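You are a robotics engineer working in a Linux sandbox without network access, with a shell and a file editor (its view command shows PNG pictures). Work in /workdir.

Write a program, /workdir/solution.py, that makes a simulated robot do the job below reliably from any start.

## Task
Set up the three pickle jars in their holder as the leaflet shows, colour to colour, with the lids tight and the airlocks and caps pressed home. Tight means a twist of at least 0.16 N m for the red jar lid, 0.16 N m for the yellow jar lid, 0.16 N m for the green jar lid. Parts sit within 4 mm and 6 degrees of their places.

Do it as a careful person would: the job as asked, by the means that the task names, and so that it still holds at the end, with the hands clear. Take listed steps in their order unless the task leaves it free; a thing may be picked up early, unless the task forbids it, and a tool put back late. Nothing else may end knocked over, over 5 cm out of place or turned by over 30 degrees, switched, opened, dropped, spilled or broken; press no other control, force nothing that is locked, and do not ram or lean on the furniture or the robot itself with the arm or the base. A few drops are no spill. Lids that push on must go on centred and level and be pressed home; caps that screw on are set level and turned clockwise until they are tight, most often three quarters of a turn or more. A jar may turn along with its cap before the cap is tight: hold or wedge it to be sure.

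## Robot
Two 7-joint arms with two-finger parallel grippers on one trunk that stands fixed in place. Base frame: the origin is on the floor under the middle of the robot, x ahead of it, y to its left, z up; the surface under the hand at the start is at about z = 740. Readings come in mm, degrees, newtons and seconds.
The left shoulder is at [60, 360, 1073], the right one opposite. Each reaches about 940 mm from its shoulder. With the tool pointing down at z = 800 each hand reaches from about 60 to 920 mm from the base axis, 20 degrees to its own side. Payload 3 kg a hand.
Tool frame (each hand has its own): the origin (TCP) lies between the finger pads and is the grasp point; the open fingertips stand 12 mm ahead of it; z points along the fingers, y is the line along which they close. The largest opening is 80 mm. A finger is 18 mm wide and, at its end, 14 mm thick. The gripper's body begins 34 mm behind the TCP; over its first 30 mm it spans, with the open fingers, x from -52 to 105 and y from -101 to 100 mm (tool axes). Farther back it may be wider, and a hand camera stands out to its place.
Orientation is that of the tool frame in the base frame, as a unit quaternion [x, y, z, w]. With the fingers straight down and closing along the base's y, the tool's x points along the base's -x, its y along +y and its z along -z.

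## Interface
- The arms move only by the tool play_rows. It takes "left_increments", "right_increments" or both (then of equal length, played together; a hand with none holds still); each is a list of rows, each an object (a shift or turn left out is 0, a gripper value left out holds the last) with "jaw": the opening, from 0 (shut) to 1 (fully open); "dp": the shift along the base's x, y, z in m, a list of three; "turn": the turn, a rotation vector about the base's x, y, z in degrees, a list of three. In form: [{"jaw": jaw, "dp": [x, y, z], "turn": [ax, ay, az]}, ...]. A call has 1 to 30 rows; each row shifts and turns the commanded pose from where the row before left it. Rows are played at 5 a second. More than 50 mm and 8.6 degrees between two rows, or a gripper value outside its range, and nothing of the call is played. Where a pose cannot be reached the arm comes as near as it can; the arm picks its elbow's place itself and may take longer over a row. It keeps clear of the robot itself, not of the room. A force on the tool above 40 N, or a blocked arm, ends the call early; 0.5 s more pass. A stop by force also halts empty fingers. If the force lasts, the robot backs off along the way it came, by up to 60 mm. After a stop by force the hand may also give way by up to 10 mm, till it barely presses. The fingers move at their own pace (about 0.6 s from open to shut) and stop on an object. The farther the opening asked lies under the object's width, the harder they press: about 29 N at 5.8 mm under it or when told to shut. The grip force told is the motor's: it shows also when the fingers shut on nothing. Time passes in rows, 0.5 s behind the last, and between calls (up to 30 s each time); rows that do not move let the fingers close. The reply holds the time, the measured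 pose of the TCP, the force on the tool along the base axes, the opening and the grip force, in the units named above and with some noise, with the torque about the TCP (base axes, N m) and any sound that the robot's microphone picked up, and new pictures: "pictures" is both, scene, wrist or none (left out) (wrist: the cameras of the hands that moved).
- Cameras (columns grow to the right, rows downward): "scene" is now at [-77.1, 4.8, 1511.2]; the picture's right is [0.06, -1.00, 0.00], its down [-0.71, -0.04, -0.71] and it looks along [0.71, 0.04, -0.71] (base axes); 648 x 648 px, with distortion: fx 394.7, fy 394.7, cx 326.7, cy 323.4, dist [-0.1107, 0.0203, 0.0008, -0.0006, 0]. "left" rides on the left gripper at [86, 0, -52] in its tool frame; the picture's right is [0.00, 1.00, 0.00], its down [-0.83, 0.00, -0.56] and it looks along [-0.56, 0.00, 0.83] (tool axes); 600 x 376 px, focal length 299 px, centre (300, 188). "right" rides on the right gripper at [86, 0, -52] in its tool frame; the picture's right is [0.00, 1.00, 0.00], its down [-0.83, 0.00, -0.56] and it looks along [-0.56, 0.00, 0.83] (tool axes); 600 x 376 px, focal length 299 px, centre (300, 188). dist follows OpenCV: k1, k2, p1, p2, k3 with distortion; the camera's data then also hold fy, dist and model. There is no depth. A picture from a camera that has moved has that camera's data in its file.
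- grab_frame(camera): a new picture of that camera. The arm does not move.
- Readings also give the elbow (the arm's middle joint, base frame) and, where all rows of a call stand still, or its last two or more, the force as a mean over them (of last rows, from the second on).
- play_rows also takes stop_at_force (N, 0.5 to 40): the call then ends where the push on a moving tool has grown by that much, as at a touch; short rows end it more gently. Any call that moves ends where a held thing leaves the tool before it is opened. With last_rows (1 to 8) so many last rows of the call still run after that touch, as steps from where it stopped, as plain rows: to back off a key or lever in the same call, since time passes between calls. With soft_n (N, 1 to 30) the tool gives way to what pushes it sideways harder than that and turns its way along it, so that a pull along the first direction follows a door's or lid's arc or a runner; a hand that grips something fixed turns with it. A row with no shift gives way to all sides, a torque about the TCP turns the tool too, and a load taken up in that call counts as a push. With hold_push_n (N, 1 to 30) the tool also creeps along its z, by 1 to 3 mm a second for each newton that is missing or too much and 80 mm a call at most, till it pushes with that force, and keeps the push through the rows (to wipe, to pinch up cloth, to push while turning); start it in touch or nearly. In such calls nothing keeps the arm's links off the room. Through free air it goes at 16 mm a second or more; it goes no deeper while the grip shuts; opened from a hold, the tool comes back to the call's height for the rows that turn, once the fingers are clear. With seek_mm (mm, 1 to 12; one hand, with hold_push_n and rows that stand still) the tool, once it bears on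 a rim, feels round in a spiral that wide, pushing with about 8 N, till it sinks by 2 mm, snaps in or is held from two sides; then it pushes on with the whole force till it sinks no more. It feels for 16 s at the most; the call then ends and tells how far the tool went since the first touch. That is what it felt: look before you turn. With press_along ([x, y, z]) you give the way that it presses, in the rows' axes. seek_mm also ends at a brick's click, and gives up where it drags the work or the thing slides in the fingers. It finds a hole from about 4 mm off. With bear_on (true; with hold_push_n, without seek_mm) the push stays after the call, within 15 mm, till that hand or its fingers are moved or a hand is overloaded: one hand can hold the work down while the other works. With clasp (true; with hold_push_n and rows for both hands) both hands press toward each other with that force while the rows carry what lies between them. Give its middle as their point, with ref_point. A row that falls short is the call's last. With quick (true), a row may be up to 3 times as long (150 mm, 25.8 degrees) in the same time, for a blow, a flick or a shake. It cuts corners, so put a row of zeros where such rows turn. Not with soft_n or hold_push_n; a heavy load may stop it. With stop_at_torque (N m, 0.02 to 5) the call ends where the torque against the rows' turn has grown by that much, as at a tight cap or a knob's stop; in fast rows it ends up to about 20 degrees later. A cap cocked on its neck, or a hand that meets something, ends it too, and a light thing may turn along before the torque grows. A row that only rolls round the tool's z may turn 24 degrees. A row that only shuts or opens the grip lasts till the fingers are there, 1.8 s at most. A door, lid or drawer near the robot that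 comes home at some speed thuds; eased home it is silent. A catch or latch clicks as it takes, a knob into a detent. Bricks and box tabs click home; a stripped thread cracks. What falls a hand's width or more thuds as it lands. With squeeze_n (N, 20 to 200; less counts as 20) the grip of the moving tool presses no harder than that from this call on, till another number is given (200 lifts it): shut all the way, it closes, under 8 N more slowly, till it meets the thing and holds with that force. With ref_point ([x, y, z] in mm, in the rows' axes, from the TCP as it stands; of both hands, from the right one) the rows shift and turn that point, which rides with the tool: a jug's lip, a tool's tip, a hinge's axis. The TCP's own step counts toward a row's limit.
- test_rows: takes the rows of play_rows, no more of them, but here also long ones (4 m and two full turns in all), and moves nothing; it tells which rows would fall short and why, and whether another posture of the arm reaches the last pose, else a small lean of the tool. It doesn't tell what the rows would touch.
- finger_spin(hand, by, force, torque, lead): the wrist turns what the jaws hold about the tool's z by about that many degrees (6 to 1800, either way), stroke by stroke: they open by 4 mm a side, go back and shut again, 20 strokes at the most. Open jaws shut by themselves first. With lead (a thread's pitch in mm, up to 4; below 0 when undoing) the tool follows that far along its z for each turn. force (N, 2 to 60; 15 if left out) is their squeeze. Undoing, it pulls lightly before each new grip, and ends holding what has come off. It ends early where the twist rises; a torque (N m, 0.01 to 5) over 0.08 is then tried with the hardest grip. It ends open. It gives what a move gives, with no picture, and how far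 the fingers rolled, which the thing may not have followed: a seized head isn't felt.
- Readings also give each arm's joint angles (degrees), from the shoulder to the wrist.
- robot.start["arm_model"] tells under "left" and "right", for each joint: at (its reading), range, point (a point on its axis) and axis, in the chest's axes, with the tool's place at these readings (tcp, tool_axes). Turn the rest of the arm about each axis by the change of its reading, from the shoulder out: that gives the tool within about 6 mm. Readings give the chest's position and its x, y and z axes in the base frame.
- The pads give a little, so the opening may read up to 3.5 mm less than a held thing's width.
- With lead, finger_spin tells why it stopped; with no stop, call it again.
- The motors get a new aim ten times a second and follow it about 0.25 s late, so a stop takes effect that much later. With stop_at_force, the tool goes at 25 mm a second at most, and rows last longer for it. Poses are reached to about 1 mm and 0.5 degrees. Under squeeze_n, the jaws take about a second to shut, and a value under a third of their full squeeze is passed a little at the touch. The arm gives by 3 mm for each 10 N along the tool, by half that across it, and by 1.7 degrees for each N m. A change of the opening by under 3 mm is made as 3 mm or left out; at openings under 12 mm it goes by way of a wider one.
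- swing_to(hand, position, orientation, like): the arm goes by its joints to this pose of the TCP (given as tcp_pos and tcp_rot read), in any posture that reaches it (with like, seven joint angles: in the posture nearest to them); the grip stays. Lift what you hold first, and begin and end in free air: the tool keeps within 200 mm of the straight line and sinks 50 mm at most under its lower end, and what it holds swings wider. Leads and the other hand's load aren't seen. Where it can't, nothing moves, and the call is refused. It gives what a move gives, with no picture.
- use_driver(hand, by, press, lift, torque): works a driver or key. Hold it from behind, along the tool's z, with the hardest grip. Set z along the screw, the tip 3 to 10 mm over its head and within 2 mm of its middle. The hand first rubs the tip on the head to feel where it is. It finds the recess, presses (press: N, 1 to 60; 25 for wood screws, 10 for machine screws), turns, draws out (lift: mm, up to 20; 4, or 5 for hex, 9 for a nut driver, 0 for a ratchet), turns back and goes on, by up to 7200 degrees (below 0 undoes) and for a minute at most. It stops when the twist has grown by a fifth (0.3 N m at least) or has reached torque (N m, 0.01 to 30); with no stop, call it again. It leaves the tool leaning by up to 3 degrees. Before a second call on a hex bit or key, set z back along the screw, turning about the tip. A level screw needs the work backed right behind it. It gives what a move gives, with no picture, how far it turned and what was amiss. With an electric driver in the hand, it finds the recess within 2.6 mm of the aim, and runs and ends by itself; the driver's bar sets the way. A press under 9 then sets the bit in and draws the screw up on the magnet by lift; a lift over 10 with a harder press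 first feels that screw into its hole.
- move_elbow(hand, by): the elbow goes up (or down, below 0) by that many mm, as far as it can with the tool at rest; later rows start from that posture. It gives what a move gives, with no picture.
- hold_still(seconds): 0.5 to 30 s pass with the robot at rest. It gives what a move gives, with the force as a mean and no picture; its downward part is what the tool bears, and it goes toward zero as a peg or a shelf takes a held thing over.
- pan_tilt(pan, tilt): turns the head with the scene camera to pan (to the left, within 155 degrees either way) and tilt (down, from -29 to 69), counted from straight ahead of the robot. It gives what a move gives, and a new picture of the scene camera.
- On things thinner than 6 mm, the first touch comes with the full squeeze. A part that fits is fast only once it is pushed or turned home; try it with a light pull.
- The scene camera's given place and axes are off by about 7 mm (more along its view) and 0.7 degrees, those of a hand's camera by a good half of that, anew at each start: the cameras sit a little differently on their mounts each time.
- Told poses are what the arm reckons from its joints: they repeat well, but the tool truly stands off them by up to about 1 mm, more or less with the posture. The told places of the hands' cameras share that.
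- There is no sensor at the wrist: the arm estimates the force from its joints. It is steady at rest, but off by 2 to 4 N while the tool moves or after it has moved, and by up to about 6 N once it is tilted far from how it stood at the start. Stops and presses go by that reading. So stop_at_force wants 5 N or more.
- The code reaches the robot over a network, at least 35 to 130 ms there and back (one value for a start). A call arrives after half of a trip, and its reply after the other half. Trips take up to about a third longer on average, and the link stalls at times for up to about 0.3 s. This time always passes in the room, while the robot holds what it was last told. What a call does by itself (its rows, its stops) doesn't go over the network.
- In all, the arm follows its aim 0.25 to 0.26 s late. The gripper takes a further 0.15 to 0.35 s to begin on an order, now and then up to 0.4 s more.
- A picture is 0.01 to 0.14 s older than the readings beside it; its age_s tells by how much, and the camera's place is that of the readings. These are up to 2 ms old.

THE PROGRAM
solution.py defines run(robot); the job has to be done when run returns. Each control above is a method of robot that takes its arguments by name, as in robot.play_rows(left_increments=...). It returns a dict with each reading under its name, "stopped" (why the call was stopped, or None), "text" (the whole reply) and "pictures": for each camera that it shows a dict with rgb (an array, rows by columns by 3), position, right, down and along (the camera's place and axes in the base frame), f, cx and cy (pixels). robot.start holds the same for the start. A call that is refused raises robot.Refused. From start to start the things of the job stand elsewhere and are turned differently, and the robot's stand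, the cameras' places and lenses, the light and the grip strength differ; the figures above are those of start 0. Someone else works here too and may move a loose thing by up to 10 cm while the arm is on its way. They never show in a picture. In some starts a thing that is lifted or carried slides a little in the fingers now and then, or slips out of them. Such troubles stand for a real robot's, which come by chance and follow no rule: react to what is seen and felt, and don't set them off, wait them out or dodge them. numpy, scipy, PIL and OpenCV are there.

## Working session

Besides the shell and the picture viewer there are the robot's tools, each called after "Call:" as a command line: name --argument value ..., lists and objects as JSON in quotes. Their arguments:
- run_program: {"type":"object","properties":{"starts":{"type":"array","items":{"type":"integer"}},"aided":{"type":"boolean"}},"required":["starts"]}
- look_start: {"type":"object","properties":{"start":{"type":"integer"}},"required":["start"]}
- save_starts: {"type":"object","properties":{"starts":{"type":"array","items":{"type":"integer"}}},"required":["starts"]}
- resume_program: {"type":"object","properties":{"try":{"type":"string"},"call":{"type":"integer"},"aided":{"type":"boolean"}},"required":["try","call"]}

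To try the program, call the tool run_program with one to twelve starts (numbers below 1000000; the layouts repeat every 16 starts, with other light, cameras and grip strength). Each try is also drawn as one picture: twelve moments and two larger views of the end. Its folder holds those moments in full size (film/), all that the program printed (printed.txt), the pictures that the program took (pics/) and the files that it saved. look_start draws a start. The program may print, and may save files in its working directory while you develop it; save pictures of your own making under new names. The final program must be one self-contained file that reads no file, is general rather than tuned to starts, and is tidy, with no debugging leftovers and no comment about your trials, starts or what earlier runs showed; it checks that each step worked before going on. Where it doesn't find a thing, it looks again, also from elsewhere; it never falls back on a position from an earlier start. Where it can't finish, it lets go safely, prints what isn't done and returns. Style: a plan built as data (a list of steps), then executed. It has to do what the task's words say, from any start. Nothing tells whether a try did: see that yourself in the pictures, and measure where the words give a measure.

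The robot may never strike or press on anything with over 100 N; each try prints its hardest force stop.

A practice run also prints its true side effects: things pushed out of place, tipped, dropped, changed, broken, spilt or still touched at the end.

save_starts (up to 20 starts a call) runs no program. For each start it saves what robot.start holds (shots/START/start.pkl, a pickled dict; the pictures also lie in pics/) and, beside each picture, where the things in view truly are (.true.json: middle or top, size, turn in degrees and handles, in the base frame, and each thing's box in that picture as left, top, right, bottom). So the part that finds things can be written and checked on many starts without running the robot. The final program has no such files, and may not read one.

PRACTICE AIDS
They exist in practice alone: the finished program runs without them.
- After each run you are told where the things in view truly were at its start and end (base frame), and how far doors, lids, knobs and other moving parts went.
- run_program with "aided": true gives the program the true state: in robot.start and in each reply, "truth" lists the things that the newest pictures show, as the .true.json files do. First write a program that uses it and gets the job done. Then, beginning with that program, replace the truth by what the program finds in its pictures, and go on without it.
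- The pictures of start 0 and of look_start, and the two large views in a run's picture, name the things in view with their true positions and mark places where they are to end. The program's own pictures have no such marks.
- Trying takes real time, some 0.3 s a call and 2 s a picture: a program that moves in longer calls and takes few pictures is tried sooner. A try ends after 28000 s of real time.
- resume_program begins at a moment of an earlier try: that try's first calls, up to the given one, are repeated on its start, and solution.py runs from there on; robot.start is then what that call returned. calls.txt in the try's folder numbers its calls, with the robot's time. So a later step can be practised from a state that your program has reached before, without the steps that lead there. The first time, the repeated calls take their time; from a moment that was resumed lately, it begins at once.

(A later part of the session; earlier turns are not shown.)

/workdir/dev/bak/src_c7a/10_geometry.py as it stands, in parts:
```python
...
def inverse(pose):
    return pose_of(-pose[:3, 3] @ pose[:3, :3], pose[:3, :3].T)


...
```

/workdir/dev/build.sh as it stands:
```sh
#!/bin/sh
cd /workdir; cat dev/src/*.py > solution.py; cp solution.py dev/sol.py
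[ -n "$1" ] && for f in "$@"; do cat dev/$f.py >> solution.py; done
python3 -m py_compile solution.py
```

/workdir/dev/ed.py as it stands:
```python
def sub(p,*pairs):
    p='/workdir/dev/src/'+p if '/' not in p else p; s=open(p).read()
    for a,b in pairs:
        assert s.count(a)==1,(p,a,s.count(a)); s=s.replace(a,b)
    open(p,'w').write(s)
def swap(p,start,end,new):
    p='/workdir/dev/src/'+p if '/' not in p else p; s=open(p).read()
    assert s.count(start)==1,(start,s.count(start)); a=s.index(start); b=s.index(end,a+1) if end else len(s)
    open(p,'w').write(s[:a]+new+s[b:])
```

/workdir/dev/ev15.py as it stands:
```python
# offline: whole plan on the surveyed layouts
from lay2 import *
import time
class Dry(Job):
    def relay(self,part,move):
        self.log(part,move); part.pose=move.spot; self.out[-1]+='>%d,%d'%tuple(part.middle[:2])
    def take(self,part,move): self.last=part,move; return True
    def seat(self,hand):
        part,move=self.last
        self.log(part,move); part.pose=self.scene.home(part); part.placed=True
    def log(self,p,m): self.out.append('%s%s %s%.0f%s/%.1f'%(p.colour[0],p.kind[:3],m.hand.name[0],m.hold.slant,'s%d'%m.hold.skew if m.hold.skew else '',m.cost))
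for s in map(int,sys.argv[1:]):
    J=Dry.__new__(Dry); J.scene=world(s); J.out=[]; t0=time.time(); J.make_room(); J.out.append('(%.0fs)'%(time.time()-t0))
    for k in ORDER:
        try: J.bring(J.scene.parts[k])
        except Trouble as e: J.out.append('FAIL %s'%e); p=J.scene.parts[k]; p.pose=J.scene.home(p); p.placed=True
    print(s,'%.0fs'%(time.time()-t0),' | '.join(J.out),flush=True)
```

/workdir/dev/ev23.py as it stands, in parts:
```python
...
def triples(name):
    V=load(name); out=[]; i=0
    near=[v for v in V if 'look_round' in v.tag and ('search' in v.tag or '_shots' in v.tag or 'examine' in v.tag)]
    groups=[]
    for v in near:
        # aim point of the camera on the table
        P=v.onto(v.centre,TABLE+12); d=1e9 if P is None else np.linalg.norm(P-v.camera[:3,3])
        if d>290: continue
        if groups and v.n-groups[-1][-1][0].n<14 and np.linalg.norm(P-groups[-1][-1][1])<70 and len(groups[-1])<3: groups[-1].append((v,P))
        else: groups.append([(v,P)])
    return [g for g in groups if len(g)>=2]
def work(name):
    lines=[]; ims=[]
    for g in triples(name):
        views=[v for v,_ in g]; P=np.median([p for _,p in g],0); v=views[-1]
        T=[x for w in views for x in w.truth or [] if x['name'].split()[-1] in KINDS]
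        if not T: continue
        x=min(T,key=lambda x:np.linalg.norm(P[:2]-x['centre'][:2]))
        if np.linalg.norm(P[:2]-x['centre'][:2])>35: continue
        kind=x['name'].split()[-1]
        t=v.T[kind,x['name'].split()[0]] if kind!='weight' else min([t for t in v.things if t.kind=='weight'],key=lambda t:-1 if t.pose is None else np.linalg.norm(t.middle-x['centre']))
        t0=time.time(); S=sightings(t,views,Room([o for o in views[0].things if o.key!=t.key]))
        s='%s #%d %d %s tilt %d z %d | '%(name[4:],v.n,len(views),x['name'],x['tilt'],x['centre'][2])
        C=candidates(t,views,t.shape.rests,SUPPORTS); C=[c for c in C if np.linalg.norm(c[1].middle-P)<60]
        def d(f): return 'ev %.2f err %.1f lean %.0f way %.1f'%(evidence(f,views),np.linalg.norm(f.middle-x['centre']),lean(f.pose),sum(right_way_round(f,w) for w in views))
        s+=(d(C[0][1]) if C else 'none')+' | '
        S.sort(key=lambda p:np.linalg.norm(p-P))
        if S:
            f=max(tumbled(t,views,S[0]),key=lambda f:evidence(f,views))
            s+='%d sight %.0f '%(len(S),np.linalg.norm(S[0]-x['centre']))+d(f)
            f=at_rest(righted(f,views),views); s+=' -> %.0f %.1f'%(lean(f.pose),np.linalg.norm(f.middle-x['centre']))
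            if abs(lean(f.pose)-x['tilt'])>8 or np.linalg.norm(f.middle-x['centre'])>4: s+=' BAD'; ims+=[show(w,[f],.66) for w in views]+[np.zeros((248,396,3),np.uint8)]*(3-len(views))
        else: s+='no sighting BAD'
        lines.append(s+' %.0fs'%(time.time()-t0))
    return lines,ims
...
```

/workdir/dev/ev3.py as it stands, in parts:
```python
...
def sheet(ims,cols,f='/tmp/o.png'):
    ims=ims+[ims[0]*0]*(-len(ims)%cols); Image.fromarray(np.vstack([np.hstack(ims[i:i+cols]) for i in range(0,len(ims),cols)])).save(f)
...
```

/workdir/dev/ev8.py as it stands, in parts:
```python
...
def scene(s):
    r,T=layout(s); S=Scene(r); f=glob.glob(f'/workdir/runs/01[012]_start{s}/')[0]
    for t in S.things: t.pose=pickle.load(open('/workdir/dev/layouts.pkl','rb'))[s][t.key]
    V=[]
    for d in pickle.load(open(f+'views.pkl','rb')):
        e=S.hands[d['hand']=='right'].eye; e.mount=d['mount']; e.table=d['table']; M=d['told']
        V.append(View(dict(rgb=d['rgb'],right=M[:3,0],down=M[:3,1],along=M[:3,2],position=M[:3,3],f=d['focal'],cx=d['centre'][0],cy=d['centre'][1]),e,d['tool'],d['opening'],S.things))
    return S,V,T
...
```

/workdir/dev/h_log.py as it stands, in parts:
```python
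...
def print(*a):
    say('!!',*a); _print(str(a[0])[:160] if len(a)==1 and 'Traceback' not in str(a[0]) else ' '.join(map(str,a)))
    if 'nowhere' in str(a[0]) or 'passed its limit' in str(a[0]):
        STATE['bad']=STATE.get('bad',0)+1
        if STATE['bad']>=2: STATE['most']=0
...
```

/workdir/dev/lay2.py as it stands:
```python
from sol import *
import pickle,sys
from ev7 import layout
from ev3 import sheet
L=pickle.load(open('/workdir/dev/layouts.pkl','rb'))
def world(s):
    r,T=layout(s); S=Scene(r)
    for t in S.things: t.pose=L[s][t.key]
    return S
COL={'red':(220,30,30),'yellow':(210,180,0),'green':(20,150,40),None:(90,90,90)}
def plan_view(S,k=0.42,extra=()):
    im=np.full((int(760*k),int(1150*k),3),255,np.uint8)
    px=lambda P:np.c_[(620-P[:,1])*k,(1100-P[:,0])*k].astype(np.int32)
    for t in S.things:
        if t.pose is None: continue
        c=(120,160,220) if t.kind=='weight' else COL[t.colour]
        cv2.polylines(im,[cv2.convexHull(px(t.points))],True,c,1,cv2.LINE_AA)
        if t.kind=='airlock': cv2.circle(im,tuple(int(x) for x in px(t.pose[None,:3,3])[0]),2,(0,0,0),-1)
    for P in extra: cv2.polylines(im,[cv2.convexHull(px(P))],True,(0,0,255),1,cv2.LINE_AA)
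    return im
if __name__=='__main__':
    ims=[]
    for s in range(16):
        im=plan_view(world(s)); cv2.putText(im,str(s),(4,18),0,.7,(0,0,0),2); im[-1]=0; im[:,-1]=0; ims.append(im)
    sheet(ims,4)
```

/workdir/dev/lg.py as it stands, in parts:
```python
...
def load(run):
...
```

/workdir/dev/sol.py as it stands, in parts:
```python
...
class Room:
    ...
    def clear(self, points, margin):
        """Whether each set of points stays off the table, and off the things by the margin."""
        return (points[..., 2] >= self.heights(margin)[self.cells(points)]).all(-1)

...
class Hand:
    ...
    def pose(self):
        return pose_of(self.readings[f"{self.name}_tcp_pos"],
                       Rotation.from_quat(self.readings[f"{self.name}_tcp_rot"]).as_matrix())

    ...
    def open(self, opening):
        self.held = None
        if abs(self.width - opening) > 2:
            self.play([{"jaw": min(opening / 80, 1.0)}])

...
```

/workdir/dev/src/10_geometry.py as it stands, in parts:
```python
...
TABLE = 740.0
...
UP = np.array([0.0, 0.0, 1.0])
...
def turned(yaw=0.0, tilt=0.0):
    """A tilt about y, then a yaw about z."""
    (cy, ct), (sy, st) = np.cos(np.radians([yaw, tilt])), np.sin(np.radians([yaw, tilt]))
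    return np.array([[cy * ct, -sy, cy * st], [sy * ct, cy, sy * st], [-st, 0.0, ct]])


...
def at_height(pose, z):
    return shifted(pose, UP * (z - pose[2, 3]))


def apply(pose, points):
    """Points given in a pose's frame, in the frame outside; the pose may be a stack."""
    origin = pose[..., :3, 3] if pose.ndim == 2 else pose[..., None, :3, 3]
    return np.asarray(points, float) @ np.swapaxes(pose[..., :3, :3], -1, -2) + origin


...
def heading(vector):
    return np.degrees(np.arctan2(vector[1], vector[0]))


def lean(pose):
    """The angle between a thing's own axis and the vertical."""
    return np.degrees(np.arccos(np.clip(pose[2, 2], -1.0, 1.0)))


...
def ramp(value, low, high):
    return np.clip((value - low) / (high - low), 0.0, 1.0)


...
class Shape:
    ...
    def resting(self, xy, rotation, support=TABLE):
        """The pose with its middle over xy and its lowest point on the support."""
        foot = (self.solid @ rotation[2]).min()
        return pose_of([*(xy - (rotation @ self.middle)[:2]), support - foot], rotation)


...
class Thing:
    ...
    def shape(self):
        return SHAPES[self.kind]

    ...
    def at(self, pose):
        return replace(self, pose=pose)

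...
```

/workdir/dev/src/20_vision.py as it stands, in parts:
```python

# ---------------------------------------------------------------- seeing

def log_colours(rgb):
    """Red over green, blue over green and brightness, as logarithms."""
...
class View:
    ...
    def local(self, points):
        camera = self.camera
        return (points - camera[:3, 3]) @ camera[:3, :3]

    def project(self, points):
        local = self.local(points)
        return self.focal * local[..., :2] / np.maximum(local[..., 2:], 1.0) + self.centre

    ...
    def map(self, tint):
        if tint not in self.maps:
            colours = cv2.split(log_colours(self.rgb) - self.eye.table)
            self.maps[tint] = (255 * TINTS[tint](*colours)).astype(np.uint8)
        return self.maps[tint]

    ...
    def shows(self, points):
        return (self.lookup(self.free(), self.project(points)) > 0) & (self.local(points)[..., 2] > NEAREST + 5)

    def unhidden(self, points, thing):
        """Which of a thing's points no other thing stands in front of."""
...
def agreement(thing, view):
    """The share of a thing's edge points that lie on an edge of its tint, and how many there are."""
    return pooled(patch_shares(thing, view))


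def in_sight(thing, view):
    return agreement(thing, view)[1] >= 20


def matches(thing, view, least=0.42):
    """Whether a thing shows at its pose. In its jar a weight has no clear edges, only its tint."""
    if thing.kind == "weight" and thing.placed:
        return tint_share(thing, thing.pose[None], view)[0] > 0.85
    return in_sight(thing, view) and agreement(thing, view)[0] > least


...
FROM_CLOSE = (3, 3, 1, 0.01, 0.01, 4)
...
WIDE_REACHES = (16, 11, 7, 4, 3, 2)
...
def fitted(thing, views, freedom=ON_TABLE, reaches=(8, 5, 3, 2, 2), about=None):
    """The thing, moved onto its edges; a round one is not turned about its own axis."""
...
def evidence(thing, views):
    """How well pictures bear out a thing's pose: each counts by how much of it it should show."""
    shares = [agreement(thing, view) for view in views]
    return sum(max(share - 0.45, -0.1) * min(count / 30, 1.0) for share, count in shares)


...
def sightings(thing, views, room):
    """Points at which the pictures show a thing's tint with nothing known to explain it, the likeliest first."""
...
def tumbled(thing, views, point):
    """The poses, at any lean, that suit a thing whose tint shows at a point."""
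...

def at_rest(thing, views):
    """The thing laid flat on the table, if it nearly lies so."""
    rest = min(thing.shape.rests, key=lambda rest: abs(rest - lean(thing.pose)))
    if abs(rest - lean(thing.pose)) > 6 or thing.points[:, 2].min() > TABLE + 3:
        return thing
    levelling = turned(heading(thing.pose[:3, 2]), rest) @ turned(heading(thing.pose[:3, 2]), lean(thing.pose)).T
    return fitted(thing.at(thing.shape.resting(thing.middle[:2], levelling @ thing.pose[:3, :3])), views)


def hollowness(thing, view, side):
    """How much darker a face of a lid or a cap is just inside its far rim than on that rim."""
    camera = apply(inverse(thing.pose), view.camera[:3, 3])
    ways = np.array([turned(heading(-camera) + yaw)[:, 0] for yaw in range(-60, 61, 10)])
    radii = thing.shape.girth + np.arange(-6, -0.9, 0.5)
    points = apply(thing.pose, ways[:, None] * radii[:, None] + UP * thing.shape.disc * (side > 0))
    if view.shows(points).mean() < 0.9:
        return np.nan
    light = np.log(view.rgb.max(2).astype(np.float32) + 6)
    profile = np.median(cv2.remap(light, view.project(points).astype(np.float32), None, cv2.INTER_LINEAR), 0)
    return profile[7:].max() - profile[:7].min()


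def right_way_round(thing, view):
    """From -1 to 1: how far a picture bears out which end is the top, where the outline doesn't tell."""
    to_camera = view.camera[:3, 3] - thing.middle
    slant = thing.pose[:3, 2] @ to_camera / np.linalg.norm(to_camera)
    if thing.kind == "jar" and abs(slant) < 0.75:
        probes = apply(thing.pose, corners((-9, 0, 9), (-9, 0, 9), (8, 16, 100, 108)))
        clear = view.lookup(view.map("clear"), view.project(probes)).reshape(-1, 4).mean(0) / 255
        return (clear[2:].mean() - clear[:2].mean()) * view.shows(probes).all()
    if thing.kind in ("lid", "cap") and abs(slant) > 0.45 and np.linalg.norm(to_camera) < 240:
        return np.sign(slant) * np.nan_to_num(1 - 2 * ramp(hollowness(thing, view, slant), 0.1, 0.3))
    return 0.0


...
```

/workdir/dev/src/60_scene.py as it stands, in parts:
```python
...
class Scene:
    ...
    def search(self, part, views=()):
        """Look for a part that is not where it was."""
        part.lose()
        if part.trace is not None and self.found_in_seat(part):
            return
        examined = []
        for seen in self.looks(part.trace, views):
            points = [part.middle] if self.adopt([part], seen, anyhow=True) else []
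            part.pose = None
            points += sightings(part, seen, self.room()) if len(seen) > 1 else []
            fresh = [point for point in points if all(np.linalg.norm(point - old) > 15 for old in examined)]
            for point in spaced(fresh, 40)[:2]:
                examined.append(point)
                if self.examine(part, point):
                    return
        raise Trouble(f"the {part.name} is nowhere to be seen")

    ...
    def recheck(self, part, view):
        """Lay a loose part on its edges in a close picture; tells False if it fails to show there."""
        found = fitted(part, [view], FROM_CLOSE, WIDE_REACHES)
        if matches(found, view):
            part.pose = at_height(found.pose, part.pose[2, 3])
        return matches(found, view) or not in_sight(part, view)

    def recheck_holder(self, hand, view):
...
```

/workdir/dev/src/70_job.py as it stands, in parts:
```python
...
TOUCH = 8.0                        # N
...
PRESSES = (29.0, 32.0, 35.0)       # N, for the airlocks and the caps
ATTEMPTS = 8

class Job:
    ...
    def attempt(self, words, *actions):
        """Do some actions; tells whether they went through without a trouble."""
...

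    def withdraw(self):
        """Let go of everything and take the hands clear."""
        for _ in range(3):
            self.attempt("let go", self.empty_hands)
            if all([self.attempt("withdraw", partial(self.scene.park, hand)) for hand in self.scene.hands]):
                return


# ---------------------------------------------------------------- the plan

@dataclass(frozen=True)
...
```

```bash
cd /workdir/dev; cat t5.py; cat > /tmp/a.py <<'E'
import sys; sys.path.insert(0,'/workdir/dev')
from lg import *
ims=[]
for r,n,key in (('021_start102',305,('cap','green')),('022_start114',518,('cap','green')),('021_start108',258,('cap','green')),('021_start105',361,('cap','green')),('021_start102',561,('lid','yellow')),('021_start102',256,('cap','yellow')),('022_start113',963,('cap','red')),('021_start102',606,('lid','green'))):
    v=[v for v in load(r) if v.n==n][0]; t=fitted(v.T[key],[v],FROM_CLOSE,WIDE_REACHES); c=v.project(t.middle); R=int(1.3*t.shape.girth*v.focal/v.local(t.middle)[2])
    im=cv2.resize(cv2.getRectSubPix(v.rgb,(2*R,2*R),tuple(map(float,c))),(300,300),interpolation=cv2.INTER_CUBIC)[::-1,::-1].copy(); ims.append(im)
    to=v.camera[:3,3]-t.middle; side=t.pose[:3,2]@to
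    camera = apply(inverse(t.pose), v.camera[:3, 3])
    ways = np.array([turned(heading(-camera) + yaw)[:, 0] for yaw in range(-60, 61, 10)])
    radii = t.shape.girth + np.arange(-14, 1.1, 1)
    points = apply(t.pose, ways[:, None] * radii[:, None] + UP * t.shape.disc * (side > 0))
    light = np.log(v.rgb.max(2).astype(np.float32) + 6)
    print(r,n,np.median(cv2.remap(light, v.project(points).astype(np.float32), None, cv2.INTER_LINEAR), 0).round(2))
sheet(ims,4)
E
python3 /tmp/a.py
```

```text
import sys; sys.path.insert(0,'/workdir/dev')
from ev20 import *
def cut(v,P,r=34,size=220):
    c=v.project(P); k=v.focal*r/v.local(P)[2]
    M=np.array([[-size/2/k,0,size/2+c[0]*size/2/k],[0,-size/2/k,size/2+c[1]*size/2/k]])
    im=cv2.warpAffine(v.rgb,M,(size,size),flags=cv2.INTER_CUBIC); cv2.putText(im,'#%d'%v.n,(2,12),0,.45,(255,255,255),1); return im
if __name__=='__main__':
  ims=[]
  for name,key,a,b in (('021_start102',('cap','yellow'),255,276),('021_start102',('cap','green'),346,364),('021_start105',('cap','yellow'),258,279),('021_start105',('cap','green'),337,355),
     ('021_start102',('lid','red'),458,478),('021_start102',('lid','yellow'),560,581),('021_start102',('lid','green'),660,680),('021_start108',('lid','green'),500,522),('021_start105',('lid','red'),675,693),('021_start108',('weight','red'),605,628)):
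    V=[v for v in load(name) if a<=v.n<=b][-4:]
    ims+=[cut(v,V[-1].T[key].middle,28 if key[0]=='cap' else 42) for v in V]+[np.zeros((220,220,3),np.uint8)]*(4-len(V))
  sheet(ims,8)
021_start102 305 [4.95 4.96 4.95 4.96 4.96 4.96 4.96 4.96 4.96 4.96 4.96 4.94 4.93 5.04
 5.19 5.24]
022_start114 518 [4.5  4.5  4.5  4.5  4.49 4.49 4.49 4.48 4.49 4.49 4.49 4.48 4.43 4.6
 4.74 4.75]
021_start108 258 [4.78 4.78 4.77 4.78 4.77 4.78 4.78 4.79 4.79 4.78 4.77 4.74 4.76 4.83
 4.95 5.02]
021_start105 361 [4.48 4.37 4.23 4.1  3.9  3.74 3.56 3.57 3.7  3.78 3.95 4.31 4.6  4.81
 4.91 4.96]
021_start102 561 [4.7  4.72 4.75 4.77 4.78 4.79 4.77 4.77 4.79 4.91 5.06 5.05 5.09 5.2
 5.21 5.17]
021_start102 256 [4.09 4.15 4.19 4.26 4.32 4.36 4.41 4.46 4.48 4.49 4.64 4.96 5.04 5.16
 5.33 5.26]
022_start113 963 [4.12 4.17 4.19 4.2  4.24 4.28 4.31 4.34 4.37 4.52 4.73 4.88 4.91 4.98
 5.09 5.14]
021_start102 606 [3.74 4.37 4.52 4.58 4.59 4.61 4.61 4.61 4.61 4.62 4.62 4.62 4.62 4.59
 4.48 4.35]
```

View /tmp/o.png

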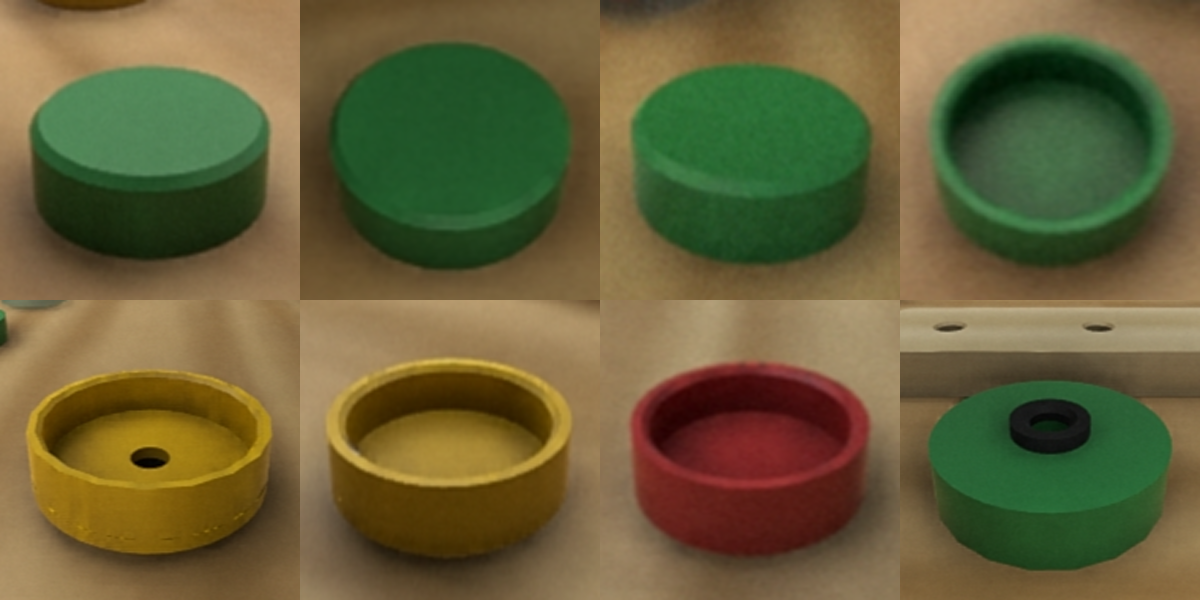

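```bash
cd /workdir/dev; cat > ev28.py <<'E'
# dataset of lid/cap profiles with truth
from lg import *
import os
D=[]
for r in sorted(os.listdir('/workdir/runs')):
    if not os.path.exists(f'/workdir/runs/{r}/log.pkl') or r<'018': continue
    for v in load(r):
        for x in v.truth or []:
            w=x['name'].split()
            if w[-1] not in('lid','cap') or x['centre'][2]>756 or 3<x['tilt']<160: continue
            if v.held==(w[-1],w[0]): continue
            t=Thing(w[-1],w[0]); c=np.array(x['centre']); d=np.linalg.norm(v.camera[:3,3]-c)
            if d>330 or not v.shows(c): continue
            rests=[0] if x['tilt']<3 else [180] if x['tilt']>176 else [168]
            fs=[fitted(t.at(t.shape.resting(c[:2],turned(y,k))),[v],FROM_CLOSE,(5,3,2,2)) for k in rests for y in (range(0,360,30) if k==168 else [0])]
            f=max(fs,key=lambda f:agreement(f,v)[0])
            if not matches(f,v,.55): continue
            to=v.camera[:3,3]-f.middle; sl=f.pose[:3,2]@to/d
            camera = apply(inverse(f.pose), v.camera[:3, 3])
            ways = np.array([turned(heading(-camera) + yaw)[:, 0] for yaw in range(-60, 61, 10)])
            radii = f.shape.girth + np.arange(-10, 0.1, .5)
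            points = apply(f.pose, ways[:, None] * radii[:, None] + UP * f.shape.disc * (sl > 0))
            if v.shows(points).mean()<.9 or v.unhidden(points.reshape(-1,3),f).mean()<.9: continue
            P=cv2.remap(v.rgb.astype(np.float32), v.project(points).astype(np.float32), None, cv2.INTER_LINEAR)
            D.append(dict(r=r,n=v.n,kind=w[-1],col=w[0],up=x['tilt']<3,d=d,sl=abs(sl),P=P))
pickle.dump(D,open('/tmp/holl.pkl','wb')); print(len(D),sum(not d['up'] for d in D))
E
python3 ev28.py; cat > /tmp/b.py <<'E'
import pickle,numpy as np
D=pickle.load(open('/tmp/holl.pkl','rb'))
R=np.arange(-10,.1,.5)
def feat(d,ch,lo,mid,hi):
    P=d['P']; L={'max':P.max(2),'own':P[...,1 if d['col']=='green' else 0],'chroma':np.ptp(P,axis=2)}[ch]
    p=np.median(np.log(L+6),0)
    return p[(R>=mid)&(R<=hi)].max()-p[(R>=lo)&(R<mid)].min()
for ch in('max','own','chroma'):
  for lo,mid,hi in((-6,-2.5,-1),(-8,-3,-2),(-8,-3,-1.5),(-8,-3,-1)):
    s=''
    for a,b in((0,170),(170,240),(240,330)):
        U=[feat(d,ch,lo,mid,hi) for d in D if d['up'] and a<d['d']<=b and d['sl']>.45]; F=[feat(d,ch,lo,mid,hi) for d in D if not d['up'] and a<d['d']<=b and d['sl']>.45]
        s+=' | up%d %.2f %.2f flip%d %.2f %.2f %.2f'%(len(U),np.percentile(U,95),max(U),len(F),min(F),np.percentile(F,15),np.median(F))
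    print(ch,lo,mid,hi,s)
E
python3 /tmp/b.py
```

```text
883 116
max -6 -2.5 -1  | up225 0.13 0.42 flip37 0.38 0.53 0.68 | up163 0.13 0.17 flip44 0.35 0.53 0.80 | up302 0.09 0.22 flip20 0.35 0.46 0.59
max -8 -3 -2  | up225 0.04 0.08 flip37 0.33 0.48 0.66 | up163 0.03 0.06 flip44 0.33 0.56 0.78 | up302 0.02 0.09 flip20 0.36 0.48 0.58
max -8 -3 -1.5  | up225 0.06 0.13 flip37 0.38 0.55 0.72 | up163 0.05 0.11 flip44 0.38 0.60 0.84 | up302 0.04 0.13 flip20 0.38 0.50 0.60
max -8 -3 -1  | up225 0.14 0.43 flip37 0.40 0.56 0.73 | up163 0.12 0.16 flip44 0.39 0.60 0.88 | up302 0.08 0.21 flip20 0.38 0.53 0.62
own -6 -2.5 -1  | up225 0.12 0.29 flip37 0.38 0.53 0.68 | up163 0.11 0.17 flip44 0.35 0.53 0.80 | up302 0.09 0.19 flip20 0.35 0.46 0.59
own -8 -3 -2  | up225 0.04 0.08 flip37 0.33 0.48 0.66 | up163 0.03 0.06 flip44 0.33 0.56 0.78 | up302 0.02 0.09 flip20 0.36 0.48 0.58
own -8 -3 -1.5  | up225 0.06 0.13 flip37 0.38 0.55 0.72 | up163 0.05 0.11 flip44 0.38 0.60 0.84 | up302 0.04 0.13 flip20 0.38 0.50 0.60
own -8 -3 -1  | up225 0.13 0.30 flip37 0.40 0.56 0.73 | up163 0.11 0.16 flip44 0.39 0.60 0.88 | up302 0.08 0.18 flip20 0.38 0.53 0.62
chroma -6 -2.5 -1  | up225 0.03 0.36 flip37 0.07 0.21 0.38 | up163 0.01 0.06 flip44 0.14 0.25 0.40 | up302 0.00 0.11 flip20 0.07 0.17 0.25
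chroma -8 -3 -2  | up225 0.04 0.08 flip37 0.05 0.24 0.41 | up163 0.02 0.04 flip44 0.13 0.29 0.46 | up302 0.01 0.03 flip20 0.07 0.20 0.28
chroma -8 -3 -1.5  | up225 0.04 0.15 flip37 0.10 0.25 0.47 | up163 0.02 0.06 flip44 0.15 0.29 0.47 | up302 0.01 0.03 flip20 0.07 0.20 0.28
chroma -8 -3 -1  | up225 0.05 0.36 flip37 0.10 0.25 0.47 | up163 0.02 0.06 flip44 0.15 0.29 0.47 | up302 0.01 0.10 flip20 0.07 0.20 0.29
```

```bash
cd /workdir/dev; cat > /tmp/e2.py <<'E'
import sys; sys.path.insert(0,'/workdir/dev')
from ed import *
sub('20_vision.py',
('np.arange(-6, -0.9, 0.5)','np.arange(-8, -1.9, 0.5)'),
('return profile[7:].max() - profile[:7].min()','return profile[-3:].max() - profile[:-3].min()'),
('''    if view.shows(points).mean() < 0.9:
        return np.nan
''','''    if view.unhidden(points.reshape(-1, 3), thing).mean() < 0.9:
        return np.nan
'''),
('np.linalg.norm(to_camera) < 240','np.linalg.norm(to_camera) < 330'),
('slant), 0.1, 0.3))','slant), 0.12, 0.3))'),
('''def at_rest(thing, views):
    """The thing laid flat on the table, if it nearly lies so."""
    rest = min(thing.shape.rests, key=lambda rest: abs(rest - lean(thing.pose)))
    if abs(rest - lean(thing.pose)) > 6 or thing.points[:, 2].min() > TABLE + 3:
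        return thing
''','''def nearest_rest(thing):
    return min(thing.shape.rests, key=lambda rest: abs(rest - lean(thing.pose)))


def likelihood(thing, room):
    """How far a pose can be believed: a thing does not sink in, and stands aslant only against another."""
    sunk = TABLE - thing.points[:, 2].min()
    settled = abs(nearest_rest(thing) - lean(thing.pose)) < 6 and sunk > -3
    propped = not room.clear(thing.points + UP * (max(sunk, 0) + 2), 6)
    return (1.0 if settled else 0.9 if propped else 0.6) - 0.5 * ramp(sunk, 2, 8)


def at_rest(thing, views):
    """The thing laid flat on the table, if it nearly lies so."""
    rest = nearest_rest(thing)
    if abs(rest - lean(thing.pose)) > 6 or thing.points[:, 2].min() > TABLE + 3:
        return thing
'''))
sub('60_scene.py',
('''        part.pose = None
        for middle in sightings(part, views, self.room())[:2]:
            offers += tumbled(part, views, middle)
        best = max(offers, key=lambda offer: evidence(offer, views), default=None)
''','''        part.pose = None
        room = self.room()
        for middle in sightings(part, views, room)[:2]:
            offers += tumbled(part, views, middle)
        best = max(offers, key=lambda offer: evidence(offer, views) * likelihood(offer, room), default=None)
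'''),
('''        if matches(found, view):
            part.pose = at_height(found.pose, part.pose[2, 3])
        return matches(found, view) or not in_sight(part, view)
''','''        if not matches(found, view):
            return not in_sight(part, view)
        part.pose = at_height(found.pose, part.pose[2, 3])
        return right_way_round(part, view) > -0.8
'''))
sub('70_job.py',('ATTEMPTS = 8','ATTEMPTS = 14'))
swap('70_job.py','    def withdraw(','''

# ------''','''    def withdraw(self):
        """Let go of everything and take the hands clear; what finds no place is lowered till it rests."""
        any(self.attempt("let go", self.empty_hands) for _ in range(3))
        for hand in self.scene.hands:
            if hand.held:
                self.attempt("let go", partial(hand.feel, at_height(hand.pose, TABLE), TOUCH),
                             partial(self.let_go, hand, hand.hold.opening))
        for hand in self.scene.hands:
            any(self.attempt("withdraw", partial(self.scene.park, hand)) for _ in range(3))
''')
E
python3 /tmp/e2.py && sh build.sh && sed -i 's/f=max(tumbled(t,views,S\[0\]),key=lambda f:evidence(f,views))/RM=Room([o for o in views[0].things if o.key!=t.key]); f=max(tumbled(t,views,S[0])+[c[1] for c in C[:1]],key=lambda f:evidence(f,views)*likelihood(f,RM))/; s/if d>290: continue/if d>390: continue/' ev23.py && time python3 ev23.py 018 021 022 2>&1 | cut -c1-190 | awk '/BAD/{print} {n++} END{print n}'
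```

```text
start102 #399 2 glass weight tilt 0 z 846 | none | 1 sight 148 ev -0.20 err 138.9 lean 47 way 0.0 -> 47 138.9 BAD 1s
start102 #431 2 yellow airlock cap tilt 35 z 1020 | ev 0.13 err 258.2 lean 180 way 0.0 | 1 sight 396 ev 0.13 err 258.2 lean 180 way 0.0 -> 0 258.2 BAD 0s
start102 #452 2 yellow airlock cap tilt 35 z 1012 | ev 0.01 err 266.1 lean 180 way 0.0 | 2 sight 269 ev 0.38 err 271.5 lean 131 way 0.0 -> 49 271.5 BAD 1s
start102 #485 2 yellow airlock cap tilt 35 z 1021 | none | 1 sight 395 ev -0.08 err 394.8 lean 137 way 0.0 -> 43 394.8 BAD 0s
start102 #512 2 yellow airlock cap tilt 35 z 1021 | ev 0.11 err 259.5 lean 180 way 0.0 | 1 sight 397 ev 0.11 err 259.5 lean 180 way 0.0 -> 0 259.5 BAD 0s
start102 #548 2 yellow airlock cap tilt 35 z 1020 | none | 1 sight 398 ev -0.07 err 397.9 lean 132 way 0.0 -> 48 397.9 BAD 0s
start102 #576 2 yellow airlock cap tilt 35 z 1020 | ev 0.02 err 274.7 lean 0 way 0.0 | 1 sight 396 ev 0.02 err 274.7 lean 0 way 0.0 -> 0 274.7 BAD 0s
start102 #606 2 yellow airlock cap tilt 35 z 1021 | none | 1 sight 397 ev -0.08 err 395.9 lean 143 way 0.0 -> 37 395.9 BAD 0s
start108 #236 2 yellow label jar tilt 0 z 808 | none | no sighting BAD 0s
start108 #261 2 yellow label jar tilt 0 z 808 | none | no sighting BAD 0s
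start108 #294 2 yellow label jar tilt 0 z 808 | none | no sighting BAD 0s
start108 #320 2 yellow label jar tilt 0 z 808 | none | no sighting BAD 0s
start108 #358 2 yellow label jar tilt 0 z 808 | none | no sighting BAD 0s
start108 #384 2 yellow label jar tilt 0 z 808 | none | no sighting BAD 0s
start108 #419 2 yellow label jar tilt 0 z 808 | none | no sighting BAD 0s
start105 #386 2 green airlock cap tilt 144 z 756 | none | no sighting BAD 0s
start105 #545 2 green airlock cap tilt 144 z 756 | none | no sighting BAD 0s
93
real	0m41.730s
user	1m16.495s
sys	0m0.885s
```

```bash
cd /workdir/dev; python3 ev23.py 022 2>&1 | cut -c1-190; sed -n '/red cap/,$p' ../runs/022_start115/trace.txt | head -0; grep -n "!!\|SEARCH\|found\|examine" ../runs/022_start115/trace.txt | cut -c1-190 | head -50
```

```text
start109 #143 3 green airlock tilt 90 z 756 | ev 1.14 err 2.2 lean 90 way 0.0 | 1 sight 22 ev 1.48 err 2.1 lean 91 way 0.0 -> 90 2.2 1s
start109 #398 3 red airlock tilt 90 z 756 | ev 1.46 err 1.6 lean 90 way 0.0 | 1 sight 23 ev 1.52 err 1.4 lean 90 way 0.0 -> 90 1.6 2s
start109 #408 2 red airlock tilt 90 z 756 | ev 1.01 err 1.8 lean 90 way 0.0 | 1 sight 24 ev 1.03 err 2.0 lean 90 way 0.0 -> 90 1.8 1s
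start109 #431 3 red airlock tilt 90 z 756 | ev 1.47 err 0.5 lean 90 way 0.0 | 1 sight 23 ev 1.50 err 0.7 lean 90 way 0.0 -> 90 0.5 2s
start109 #453 3 red airlock tilt 90 z 756 | ev 1.51 err 1.4 lean 90 way 0.0 | 1 sight 23 ev 1.53 err 1.4 lean 90 way 0.0 -> 90 1.4 2s
start109 #467 3 red airlock tilt 90 z 756 | ev 1.38 err 1.5 lean 90 way 0.0 | 1 sight 24 ev 1.38 err 1.5 lean 90 way 0.0 -> 90 1.5 2s
start109 #500 3 red airlock tilt 90 z 756 | ev 1.41 err 1.5 lean 90 way 0.0 | 1 sight 23 ev 1.43 err 1.3 lean 90 way 0.0 -> 90 1.5 2s
start109 #510 2 red airlock tilt 90 z 756 | ev 1.05 err 1.3 lean 90 way 0.0 | 1 sight 24 ev 1.05 err 1.3 lean 90 way 0.0 -> 90 1.3 1s
start109 #547 3 red airlock tilt 90 z 756 | ev 1.26 err 1.3 lean 90 way 0.0 | 1 sight 26 ev 1.26 err 1.3 lean 90 way 0.0 -> 90 1.3 1s
start110 #174 3 green label jar tilt 90 z 769 | ev 0.64 err 1.5 lean 90 way -1.4 | 1 sight 29 ev 1.27 err 1.5 lean 90 way 1.4 -> 90 1.2 1s
start110 #539 2 green airlock tilt 90 z 756 | ev 0.96 err 0.6 lean 90 way 0.0 | 1 sight 23 ev 0.96 err 0.6 lean 90 way 0.0 -> 90 0.6 1s
start111 #447 3 red airlock tilt 90 z 756 | ev 1.38 err 1.0 lean 90 way 0.0 | 1 sight 26 ev 1.38 err 1.0 lean 90 way 0.0 -> 90 1.0 1s

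start113 #173 3 green airlock tilt 90 z 756 | ev 1.28 err 1.0 lean 90 way 0.0 | 1 sight 24 ev 1.29 err 1.0 lean 91 way 0.0 -> 90 1.0 1s
start113 #442 3 glass weight tilt 0 z 753 | ev 1.09 err 0.6 lean 0 way 0.0 | 1 sight 7 ev 1.22 err 0.9 lean 3 way 0.0 -> 0 0.6 1s
start113 #697 2 red airlock cap tilt 180 z 746 | ev 1.10 err 1.5 lean 180 way 1.0 | 1 sight 1 ev 1.10 err 1.5 lean 180 way 1.0 -> 180 1.5 1s
start113 #877 2 red airlock cap tilt 180 z 746 | ev 0.92 err 0.7 lean 180 way 2.0 | 1 sight 2 ev 0.97 err 2.3 lean 1 way -2.0 -> 180 0.7 0s
start113 #947 3 red airlock cap tilt 180 z 746 | ev 1.36 err 0.7 lean 180 way 2.0 | 1 sight 0 ev 1.36 err 0.7 lean 180 way 2.0 -> 180 0.7 1s
start113 #1018 3 red airlock cap tilt 0 z 746 | ev 1.55 err 0.5 lean 0 way 3.0 | 2 sight 1 ev 1.64 err 0.6 lean 179 way -3.0 -> 0 0.5 1s
start114 #121 3 green airlock tilt 90 z 756 | ev 1.00 err 1.3 lean 90 way 0.0 | 1 sight 22 ev 1.00 err 1.3 lean 90 way 0.0 -> 90 1.3 2s
start114 #168 3 green airlock tilt 90 z 756 | ev 1.48 err 1.1 lean 90 way 0.0 | 1 sight 24 ev 1.53 err 1.2 lean 91 way 0.0 -> 90 1.1 1s
start115 #444 3 red airlock tilt 90 z 756 | ev 0.80 err 1.0 lean 90 way 0.0 | 1 sight 26 ev 0.88 err 1.6 lean 89 way 0.0 -> 90 1.1 1s
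start115 #506 3 green airlock tilt 90 z 756 | ev 1.15 err 0.6 lean 90 way 0.0 | 1 sight 25 ev 1.26 err 0.7 lean 91 way 0.0 -> 90 0.6 1s
start116 #359 3 yellow airlock tilt 90 z 756 | ev 1.42 err 0.9 lean 90 way 0.0 | 1 sight 24 ev 1.47 err 1.0 lean 90 way 0.0 -> 90 0.9 1s
start116 #430 3 red airlock tilt 90 z 756 | ev 1.42 err 0.2 lean 90 way 0.0 | 1 sight 22 ev 1.42 err 0.2 lean 90 way 0.0 -> 90 0.2 2s
28: 220.9 #157 !! stand the red jar in its pocket: the holder did not show where it had been
178: 712.2 #420 !! press the red airlock into its lid: the red airlock slipped out of the fingers
180: 712.2 #420    SEARCH red airlock
181: 747.0 #444    examine True (649.9,-271.3,756.0) red airlock ag 0.81/157 err (0.8,0.7,0.0) lean 90.0/90
182: 747.0 #444    found red airlock (649.8,-271.3,756.0) lean 90 
206: 833.0 #488    SEARCH green airlock
207: 866.3 #511    examine True (499.6,-46.4,756.0) green airlock ag 0.83/148 err (0.6,-0.3,-0.0) lean 90.0/90
208: 866.3 #511    found green airlock (499.6,-46.3,756.0) lean 90 
242: 954.9 #568 !! press the yellow cap onto its airlock: the yellow cap could not be lined up with its seat
260:1028.2 #625 !! press the yellow cap onto its airlock: the holder did not show where it had been
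263:1028.2 #629 !! press the yellow cap onto its airlock: swing_to was refused: it found no way there; nothing moved
266:1028.2 #633 !! press the yellow cap onto its airlock: swing_to was refused: it found no way there; nothing moved
280:1115.2 #684 !! press the yellow cap onto its airlock: the holder did not show where it had been
291:1161.0 #712 !! press the yellow cap onto its airlock: the left arm fell short of its aim
293:1164.4 #714 !! press the yellow cap onto its airlock: the left arm fell short of its aim
304:1207.0 #742 !! press the yellow cap onto its airlock: the right arm fell short of its aim
306:1211.1 #744 !! let go: the right arm fell short of its aim
310:1223.5 #750 !! Not done: press the yellow cap onto its airlock; press the red cap onto its airlock; press the green cap onto its airlock; look the jars over
311:1223.5 #750 !! cpu 110 views 146 calls 750 t 1223.5
```

```bash
cd /workdir/dev; cat ev21.py | head -40; (python3 ev15.py 0 1 2 3 4 5 6 7 > /tmp/p1.txt &  python3 ev15.py 8 9 10 11 12 13 14 15 > /tmp/p2.txt; wait); cat /tmp/p1.txt /tmp/p2.txt | sed 's/ | / /g' | cut -c1-520
```

```text
# holder verdicts, per patch
from ev20 import *
def patches(t,v):
    return [(tint,len(P),float(np.mean(abs(edge_offsets(v,tint,v.project(P),N,2))<1.2))) for tint,P,N in expected_edges(t,v)]
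if __name__=='__main__':
  ims=[]; rows=[]
  for r in runs(sys.argv[1:] or ['018']):
    name=os.path.basename(r)
    for v in load(name):
        if v.tag[-1] not in('line_up','come_over'): continue
        H=v.T['holder',None]; x=truth_of(H,v)
        plain=[t for t in v.things if t.kind=='holder' or t.placed and t.kind in(('jar','lid') if v.tag[-1]=='line_up' else ('jar',))]
        out=[]
        for off in ((0,0),(25,10),(0,45),(-15,-95)):
            P=[t.at(shifted(t.pose,(*off,0))) for t in plain]
            move=best_move(P,[v],IN_STACK,pose_of(H.middle),WIDE_REACHES); P=[t.at(move@t.pose) for t in P]
            L=[p for t in P for p in patches(t,v)]; n=sum(p[1] for p in L)
            out.append((n,sum(p[1]*p[2] for p in L)/max(n,1),max([p[2] for p in L if p[1]>=25 and p[0] not in('oak','black')] or [-1]),np.linalg.norm((P[0].middle-H.middle)[:2])))
            if off==(0,0): P0=P; e=(P[0].middle-x['centre'])[:2] if x else np.zeros(2)
        rows.append(np.ravel(out))
        if out[0][0]<60 or out[0][2]<.85 or np.linalg.norm(e)>3: print(name,v.n,v.held,np.round(out[0],2),e.round(1)); ims.append(show(v,P0,.66))
  R=np.array(rows); print(len(R))
  for k in range(4):
      ok=(R[:,4*k+3]>6)|(k==0); print(ok.sum(),'share',np.percentile(R[ok,4*k+1],[0,5,50,95,100]).round(2),'best',np.percentile(R[ok,4*k+2],[0,5,50,95,100]).round(2),'n',np.percentile(R[ok,4*k],[0,5,50]).round())
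  if ims: sheet(ims[:20],5)
Still running in the background as job /tmp/bash_jobs.1000/d4feff16c500 (pid 7570).
```

```bash
cat /tmp/p1.txt /tmp/p2.txt | sed 's/ | / /g' | cut -c1-520; cd /workdir/dev; python3 ev21.py 022_start115 022_start110 | cut -c1-150 | tail -22
```

```text
0 85s ycap r10/6.3>620,180 gcap r20/9.0>500,160 (24s) yjar l10/0.4 rjar l10/1.2 gjar l10/1.3 ywei l0/0.1 rwei l0/0.1 gwei l0/0.1 ylid r5/1.2 rlid r0/0.7 glid r15/1.3 yair r105/18.0>400,140 yair l60/9.9 rair r65/12.6 gair r60/9.9 ycap l0/0.1 rcap r0/0.4 gcap l0/0.1
1 91s gcap r15/6.4>500,-60 gair r96s-50/17.3>420,0 (37s) yjar l10/0.9 rjar r10/1.2 gjar l10/1.2 ywei l10/0.6 rwei l0/0.1 gwei l5/0.1 ylid r5/0.8 rlid r0/0.7 glid r0/0.7 yair r60/10.9 rair r60/12.9 gair r60/10.4 ycap r0/0.0 rcap r0/0.0 gcap r0/0.0
2 75s gair l100s-5/15.7>440,80 (27s) yjar l10/0.2 rjar l10/1.3 gjar l10/1.2 ywei l0/0.0 rwei l0/0.0 gwei l0/0.0 ylid r0/0.7 rlid r15/1.1 glid r0/0.7 yair r55/10.8 rair r55/14.3 gair r60/10.1 ycap r0/0.0 rcap r30/6.5 gcap r0/0.0
3 71s (7s) yjar l5/0.7 rjar l15/1.5 gjar l10/1.3 ywei l0/0.3 rwei l55/19.8>580,160 rwei l0/0.3 gwei l0/0.4 ylid l0/0.9 rlid r5/1.0 glid l20/2.0 yair l60/9.9 rair r60/10.0 gair r100s60/17.5>560,-80 gair l60/10.0 ycap l5/0.5 rcap l10/0.6 gcap r0/3.4>560,-20 gcap l0/0.4
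4 101s yair l90s60/17.6>400,100 (32s) yjar l15/0.3 rjar l10/1.3 gjar l10/1.3 ywei l5/0.1 rwei l15/4.7 gwei l0/0.3 ylid l0/0.7 rlid l20/1.4 glid r0/0.7 yair r60/10.1 rair r90s30/16.0>460,120 rair l60/10.1 gair r60/10.5 ycap r50/21.8>460,0 ycap l0/0.0 rcap l5/0.1 gcap r0/0.1
5 69s (7s) yjar l30/4.4 rjar l10/1.2 gjar l10/1.2 ywei l0/0.0 rwei l15/3.7 gwei l0/0.0 ylid r0/0.7 rlid l5/0.8 glid r0/0.7 yair r55/10.7 rair r35/12.2 gair r60/10.2 ycap r0/0.1 rcap l25/1.6 gcap r0/0.0
6 54s (9s) yjar l10/0.3 rjar l10/1.6 gjar l25/1.5 ywei l0/0.0 rwei l0/0.0 gwei l15/0.3 ylid l10/0.8 rlid l5/0.7 glid r30/1.9 yair r60/9.8 rair r60/10.0 gair r65/12.1 ycap r20/1.0 rcap l15/0.4 gcap r10/0.2
7 80s gair l86s65/17.4>380,-140 (29s) yjar l10/0.3 rjar l10/1.3 gjar l10/1.3 ywei l0/0.0 rwei l0/0.3 gwei l5/0.5 ylid r0/0.7 rlid r10/0.8 glid r0/0.7 yair r60/10.3 rair r35/12.8 gair r60/10.2 ycap r0/0.1 rcap l0/0.0 gcap r0/0.1
8 82s gair l119s-15/22.9>400,-160 (25s) yjar l10/0.2 rjar l10/1.3 gjar l10/1.2 ywei l0/0.0 rwei l5/1.3 gwei l0/0.1 ylid l0/0.5 rlid r30/2.8 glid l0/0.7 yair r60/12.5 rair r60/11.3 gair r65/10.3 ycap r15/0.5 rcap l20/0.9 gcap l20/0.6
9 79s rair l82s-35/16.2>580,40 (24s) yjar l50/19.4>460,-40 yjar r10/0.2 rjar l10/1.2 gjar r25/1.2 ywei l0/0.0 rwei l0/0.0 gwei l0/0.1 ylid r20/1.3 rlid r25/6.1 glid r0/0.7 yair r60/10.0 rair l60/9.8 gair r35/10.2 ycap r10/0.2 rcap l0/0.0 gcap r0/0.0
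10 117s (12s) yjar l10/0.4 rjar l10/1.2 gjar l10/1.2 ywei l0/0.0 rwei l0/0.0 gwei l0/0.0 ylid l15/4.7 rlid r0/0.7 glid r0/0.7 yair r100/17.2>440,-220 yair r60/10.2 rair r90s15/18.3>540,-360 rair r35/10.4 gair l82s-40/15.8>440,-140 gair r60/10.2 ycap r0/0.0 rcap r0/0.2 gcap r30/1.7
11 107s rair r101s55/25.4>480,60 (25s) yjar l10/0.2 rjar l10/1.3 gjar l15/1.4 ywei l35/9.6>580,60 ywei r5/0.1 rwei l0/0.1 gwei l15/0.4 ylid r5/0.7 rlid r20/1.2 glid r0/0.7 yair r90/12.4>420,-160 yair l60/9.3 rair l35/10.2 gair r90/13.3>420,-180 gair r60/10.2 ycap l5/0.0 rcap l15/0.4 gcap r0/0.0
12 127s rcap l15/6.0>680,280 gair r86s-65/18.1>460,-100 (36s) yjar l10/0.3 rjar r10/1.3 gjar l10/1.1 ywei l0/0.1 rwei r0/0.1 gwei l0/0.0 ylid r0/0.7 rlid r0/0.7 glid r5/0.7 yair r95/14.4>460,120 yair l60/10.3 rair r85/15.8>400,20 rair l60/10.2 gair r60/10.1 ycap r0/0.0 rcap l0/0.0 gcap r0/0.0
13 99s gair r90s15/16.4>640,-380 (31s) yjar l5/0.5 rjar l10/1.2 gjar l10/1.3 ywei l0/0.0 rwei l0/0.0 gwei l0/0.1 ylid r15/1.0 rlid r0/0.7 glid r15/0.8 yair r65/10.4 rair r99s-30/19.3>440,-200 rair l60/10.1 gair r60/10.1 ycap r0/0.1 rcap l30/2.4 gcap r20/0.8
14 79s (7s) yjar l10/0.5 rjar l10/1.3 gjar l10/1.3 ywei l0/0.0 rwei l5/0.2 gwei l0/0.0 ylid l10/1.0 rlid r30/3.5 glid l0/2.0 yair r60/10.4 rair l60/10.3 gair l90s-10/18.2>380,-140 gair r60/10.0 ycap l5/0.2 rcap l20/1.1 gcap r0/0.1
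15 96s rair l105/16.8>400,20 rcap l20/8.1>700,-60 (29s) yjar l10/0.4 rjar l10/1.3 gjar l10/1.3 ywei l0/0.1 rwei l0/0.1 gwei l0/0.1 ylid r15/1.6 rlid l5/0.9 glid r15/1.3 yair l90/13.8>540,360 yair l60/9.8 rair l60/9.8 gair r65/11.0 ycap l5/0.2 rcap l0/0.1 gcap r15/0.9
022_start115 346 None [142.     0.74   0.93   1.03] [ 0.8 -3.1]
6
6 share [0.56 0.59 0.8  0.94 0.97] best [0.92 0.92 0.98 1.   1.  ] n [142. 188. 546.]
6 share [0.   0.01 0.05 0.05 0.06] best [0.   0.01 0.1  0.26 0.29] n [ 89. 102. 267.]
6 share [0.01 0.02 0.07 0.13 0.14] best [0.03 0.04 0.06 0.21 0.25] n [195. 228. 398.]
6 share [0.02 0.03 0.07 0.21 0.23] best [0. 0. 0. 0. 0.] n [120. 151. 264.]
```

```bash
cd /workdir/dev; sed -i "s/if v.tag\[-1\] not in('line_up','come_over'): continue/if not({'line_up','come_over'}\&set(v.tag[-2:])) or v.T['holder',None].pose is None: continue/; s/if v.tag\[-1\]=='line_up' else/if 'line_up' in v.tag else/" ev21.py; python3 ev21.py 022_start115 022_start110 022_start112 022_start116 | cut -c1-150 | tail -32
```

```text
022_start115 132 ('jar', 'red') [46.    0.85 -1.    0.61] [ 0.6 -2.3]
022_start115 134 ('jar', 'red') [49.    0.61 -1.    0.54] [ 0.6 -2.4]
022_start115 346 None [142.     0.74   0.93   1.03] [ 0.8 -3.1]
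022_start115 395 ('airlock', 'yellow') [222.     0.89   0.74   1.65] [ 1.6 -2.6]
022_start115 460 ('airlock', 'red') [163.     0.85   0.7    4.12] [0.4 1.3]
022_start115 462 ('airlock', 'red') [165.     0.88   0.74   0.28] [0.4 1.1]
022_start115 531 ('airlock', 'green') [257.     0.79   0.72   6.07] [ 1.5 -4.9]
022_start115 533 ('airlock', 'green') [266.     0.77   0.74   0.88] [ 1.  -4.2]
022_start115 602 ('cap', 'yellow') [6.93e+02 3.00e-01 5.00e-01 2.98e+00] [-4.1 -0.6]
022_start115 661 ('cap', 'yellow') [8.36e+02 8.00e-02 2.90e-01 3.18e+00] [ 1.2 -2.4]
022_start110 399 ('airlock', 'yellow') [237.     0.89   0.77   0.99] [-1.6  0.1]
022_start110 564 ('airlock', 'green') [200.     0.91   0.79   2.29] [-2.4  0.2]
022_start112 397 ('airlock', 'yellow') [177.     0.81  -1.     0.54] [-0.  -0.2]
022_start112 423 ('airlock', 'red') [117.     0.96  -1.     1.18] [0. 1.]
022_start112 425 ('airlock', 'red') [114.     0.97  -1.     0.23] [0.  1.2]
022_start112 445 ('airlock', 'green') [124.     0.92  -1.     1.13] [-0.4  0.2]
022_start112 447 ('airlock', 'green') [121.     0.94  -1.     0.28] [-0.2  0.4]
022_start116 380 ('airlock', 'yellow') [216.     0.81   0.31   3.89] [2.1 1.5]
022_start116 382 ('airlock', 'yellow') [2.35e+02 8.50e-01 2.30e-01 3.90e-01] [1.9 1.1]
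022_start116 452 ('airlock', 'red') [2.72e+02 7.20e-01 1.70e-01 3.17e+00] [ 0.9 -1.9]
93
93 share [0.08 0.64 0.83 0.95 0.98] best [-1.   -1.    0.97  1.    1.  ] n [ 46. 116. 488.]
92 share [0.   0.   0.06 0.28 0.49] best [-1.   -1.    0.13  0.46  0.56] n [ 24.  92. 320.]
93 share [0.   0.   0.05 0.2  0.35] best [-1.   -1.    0.07  0.23  0.38] n [ 15.  81. 384.]
93 share [0.   0.   0.03 0.68 0.83] best [-1.   -1.    0.    0.15  0.5 ] n [  0.  13. 307.]
```

```bash
cd /workdir
sh dev/build.sh h_log
```

```text
(no output)
```

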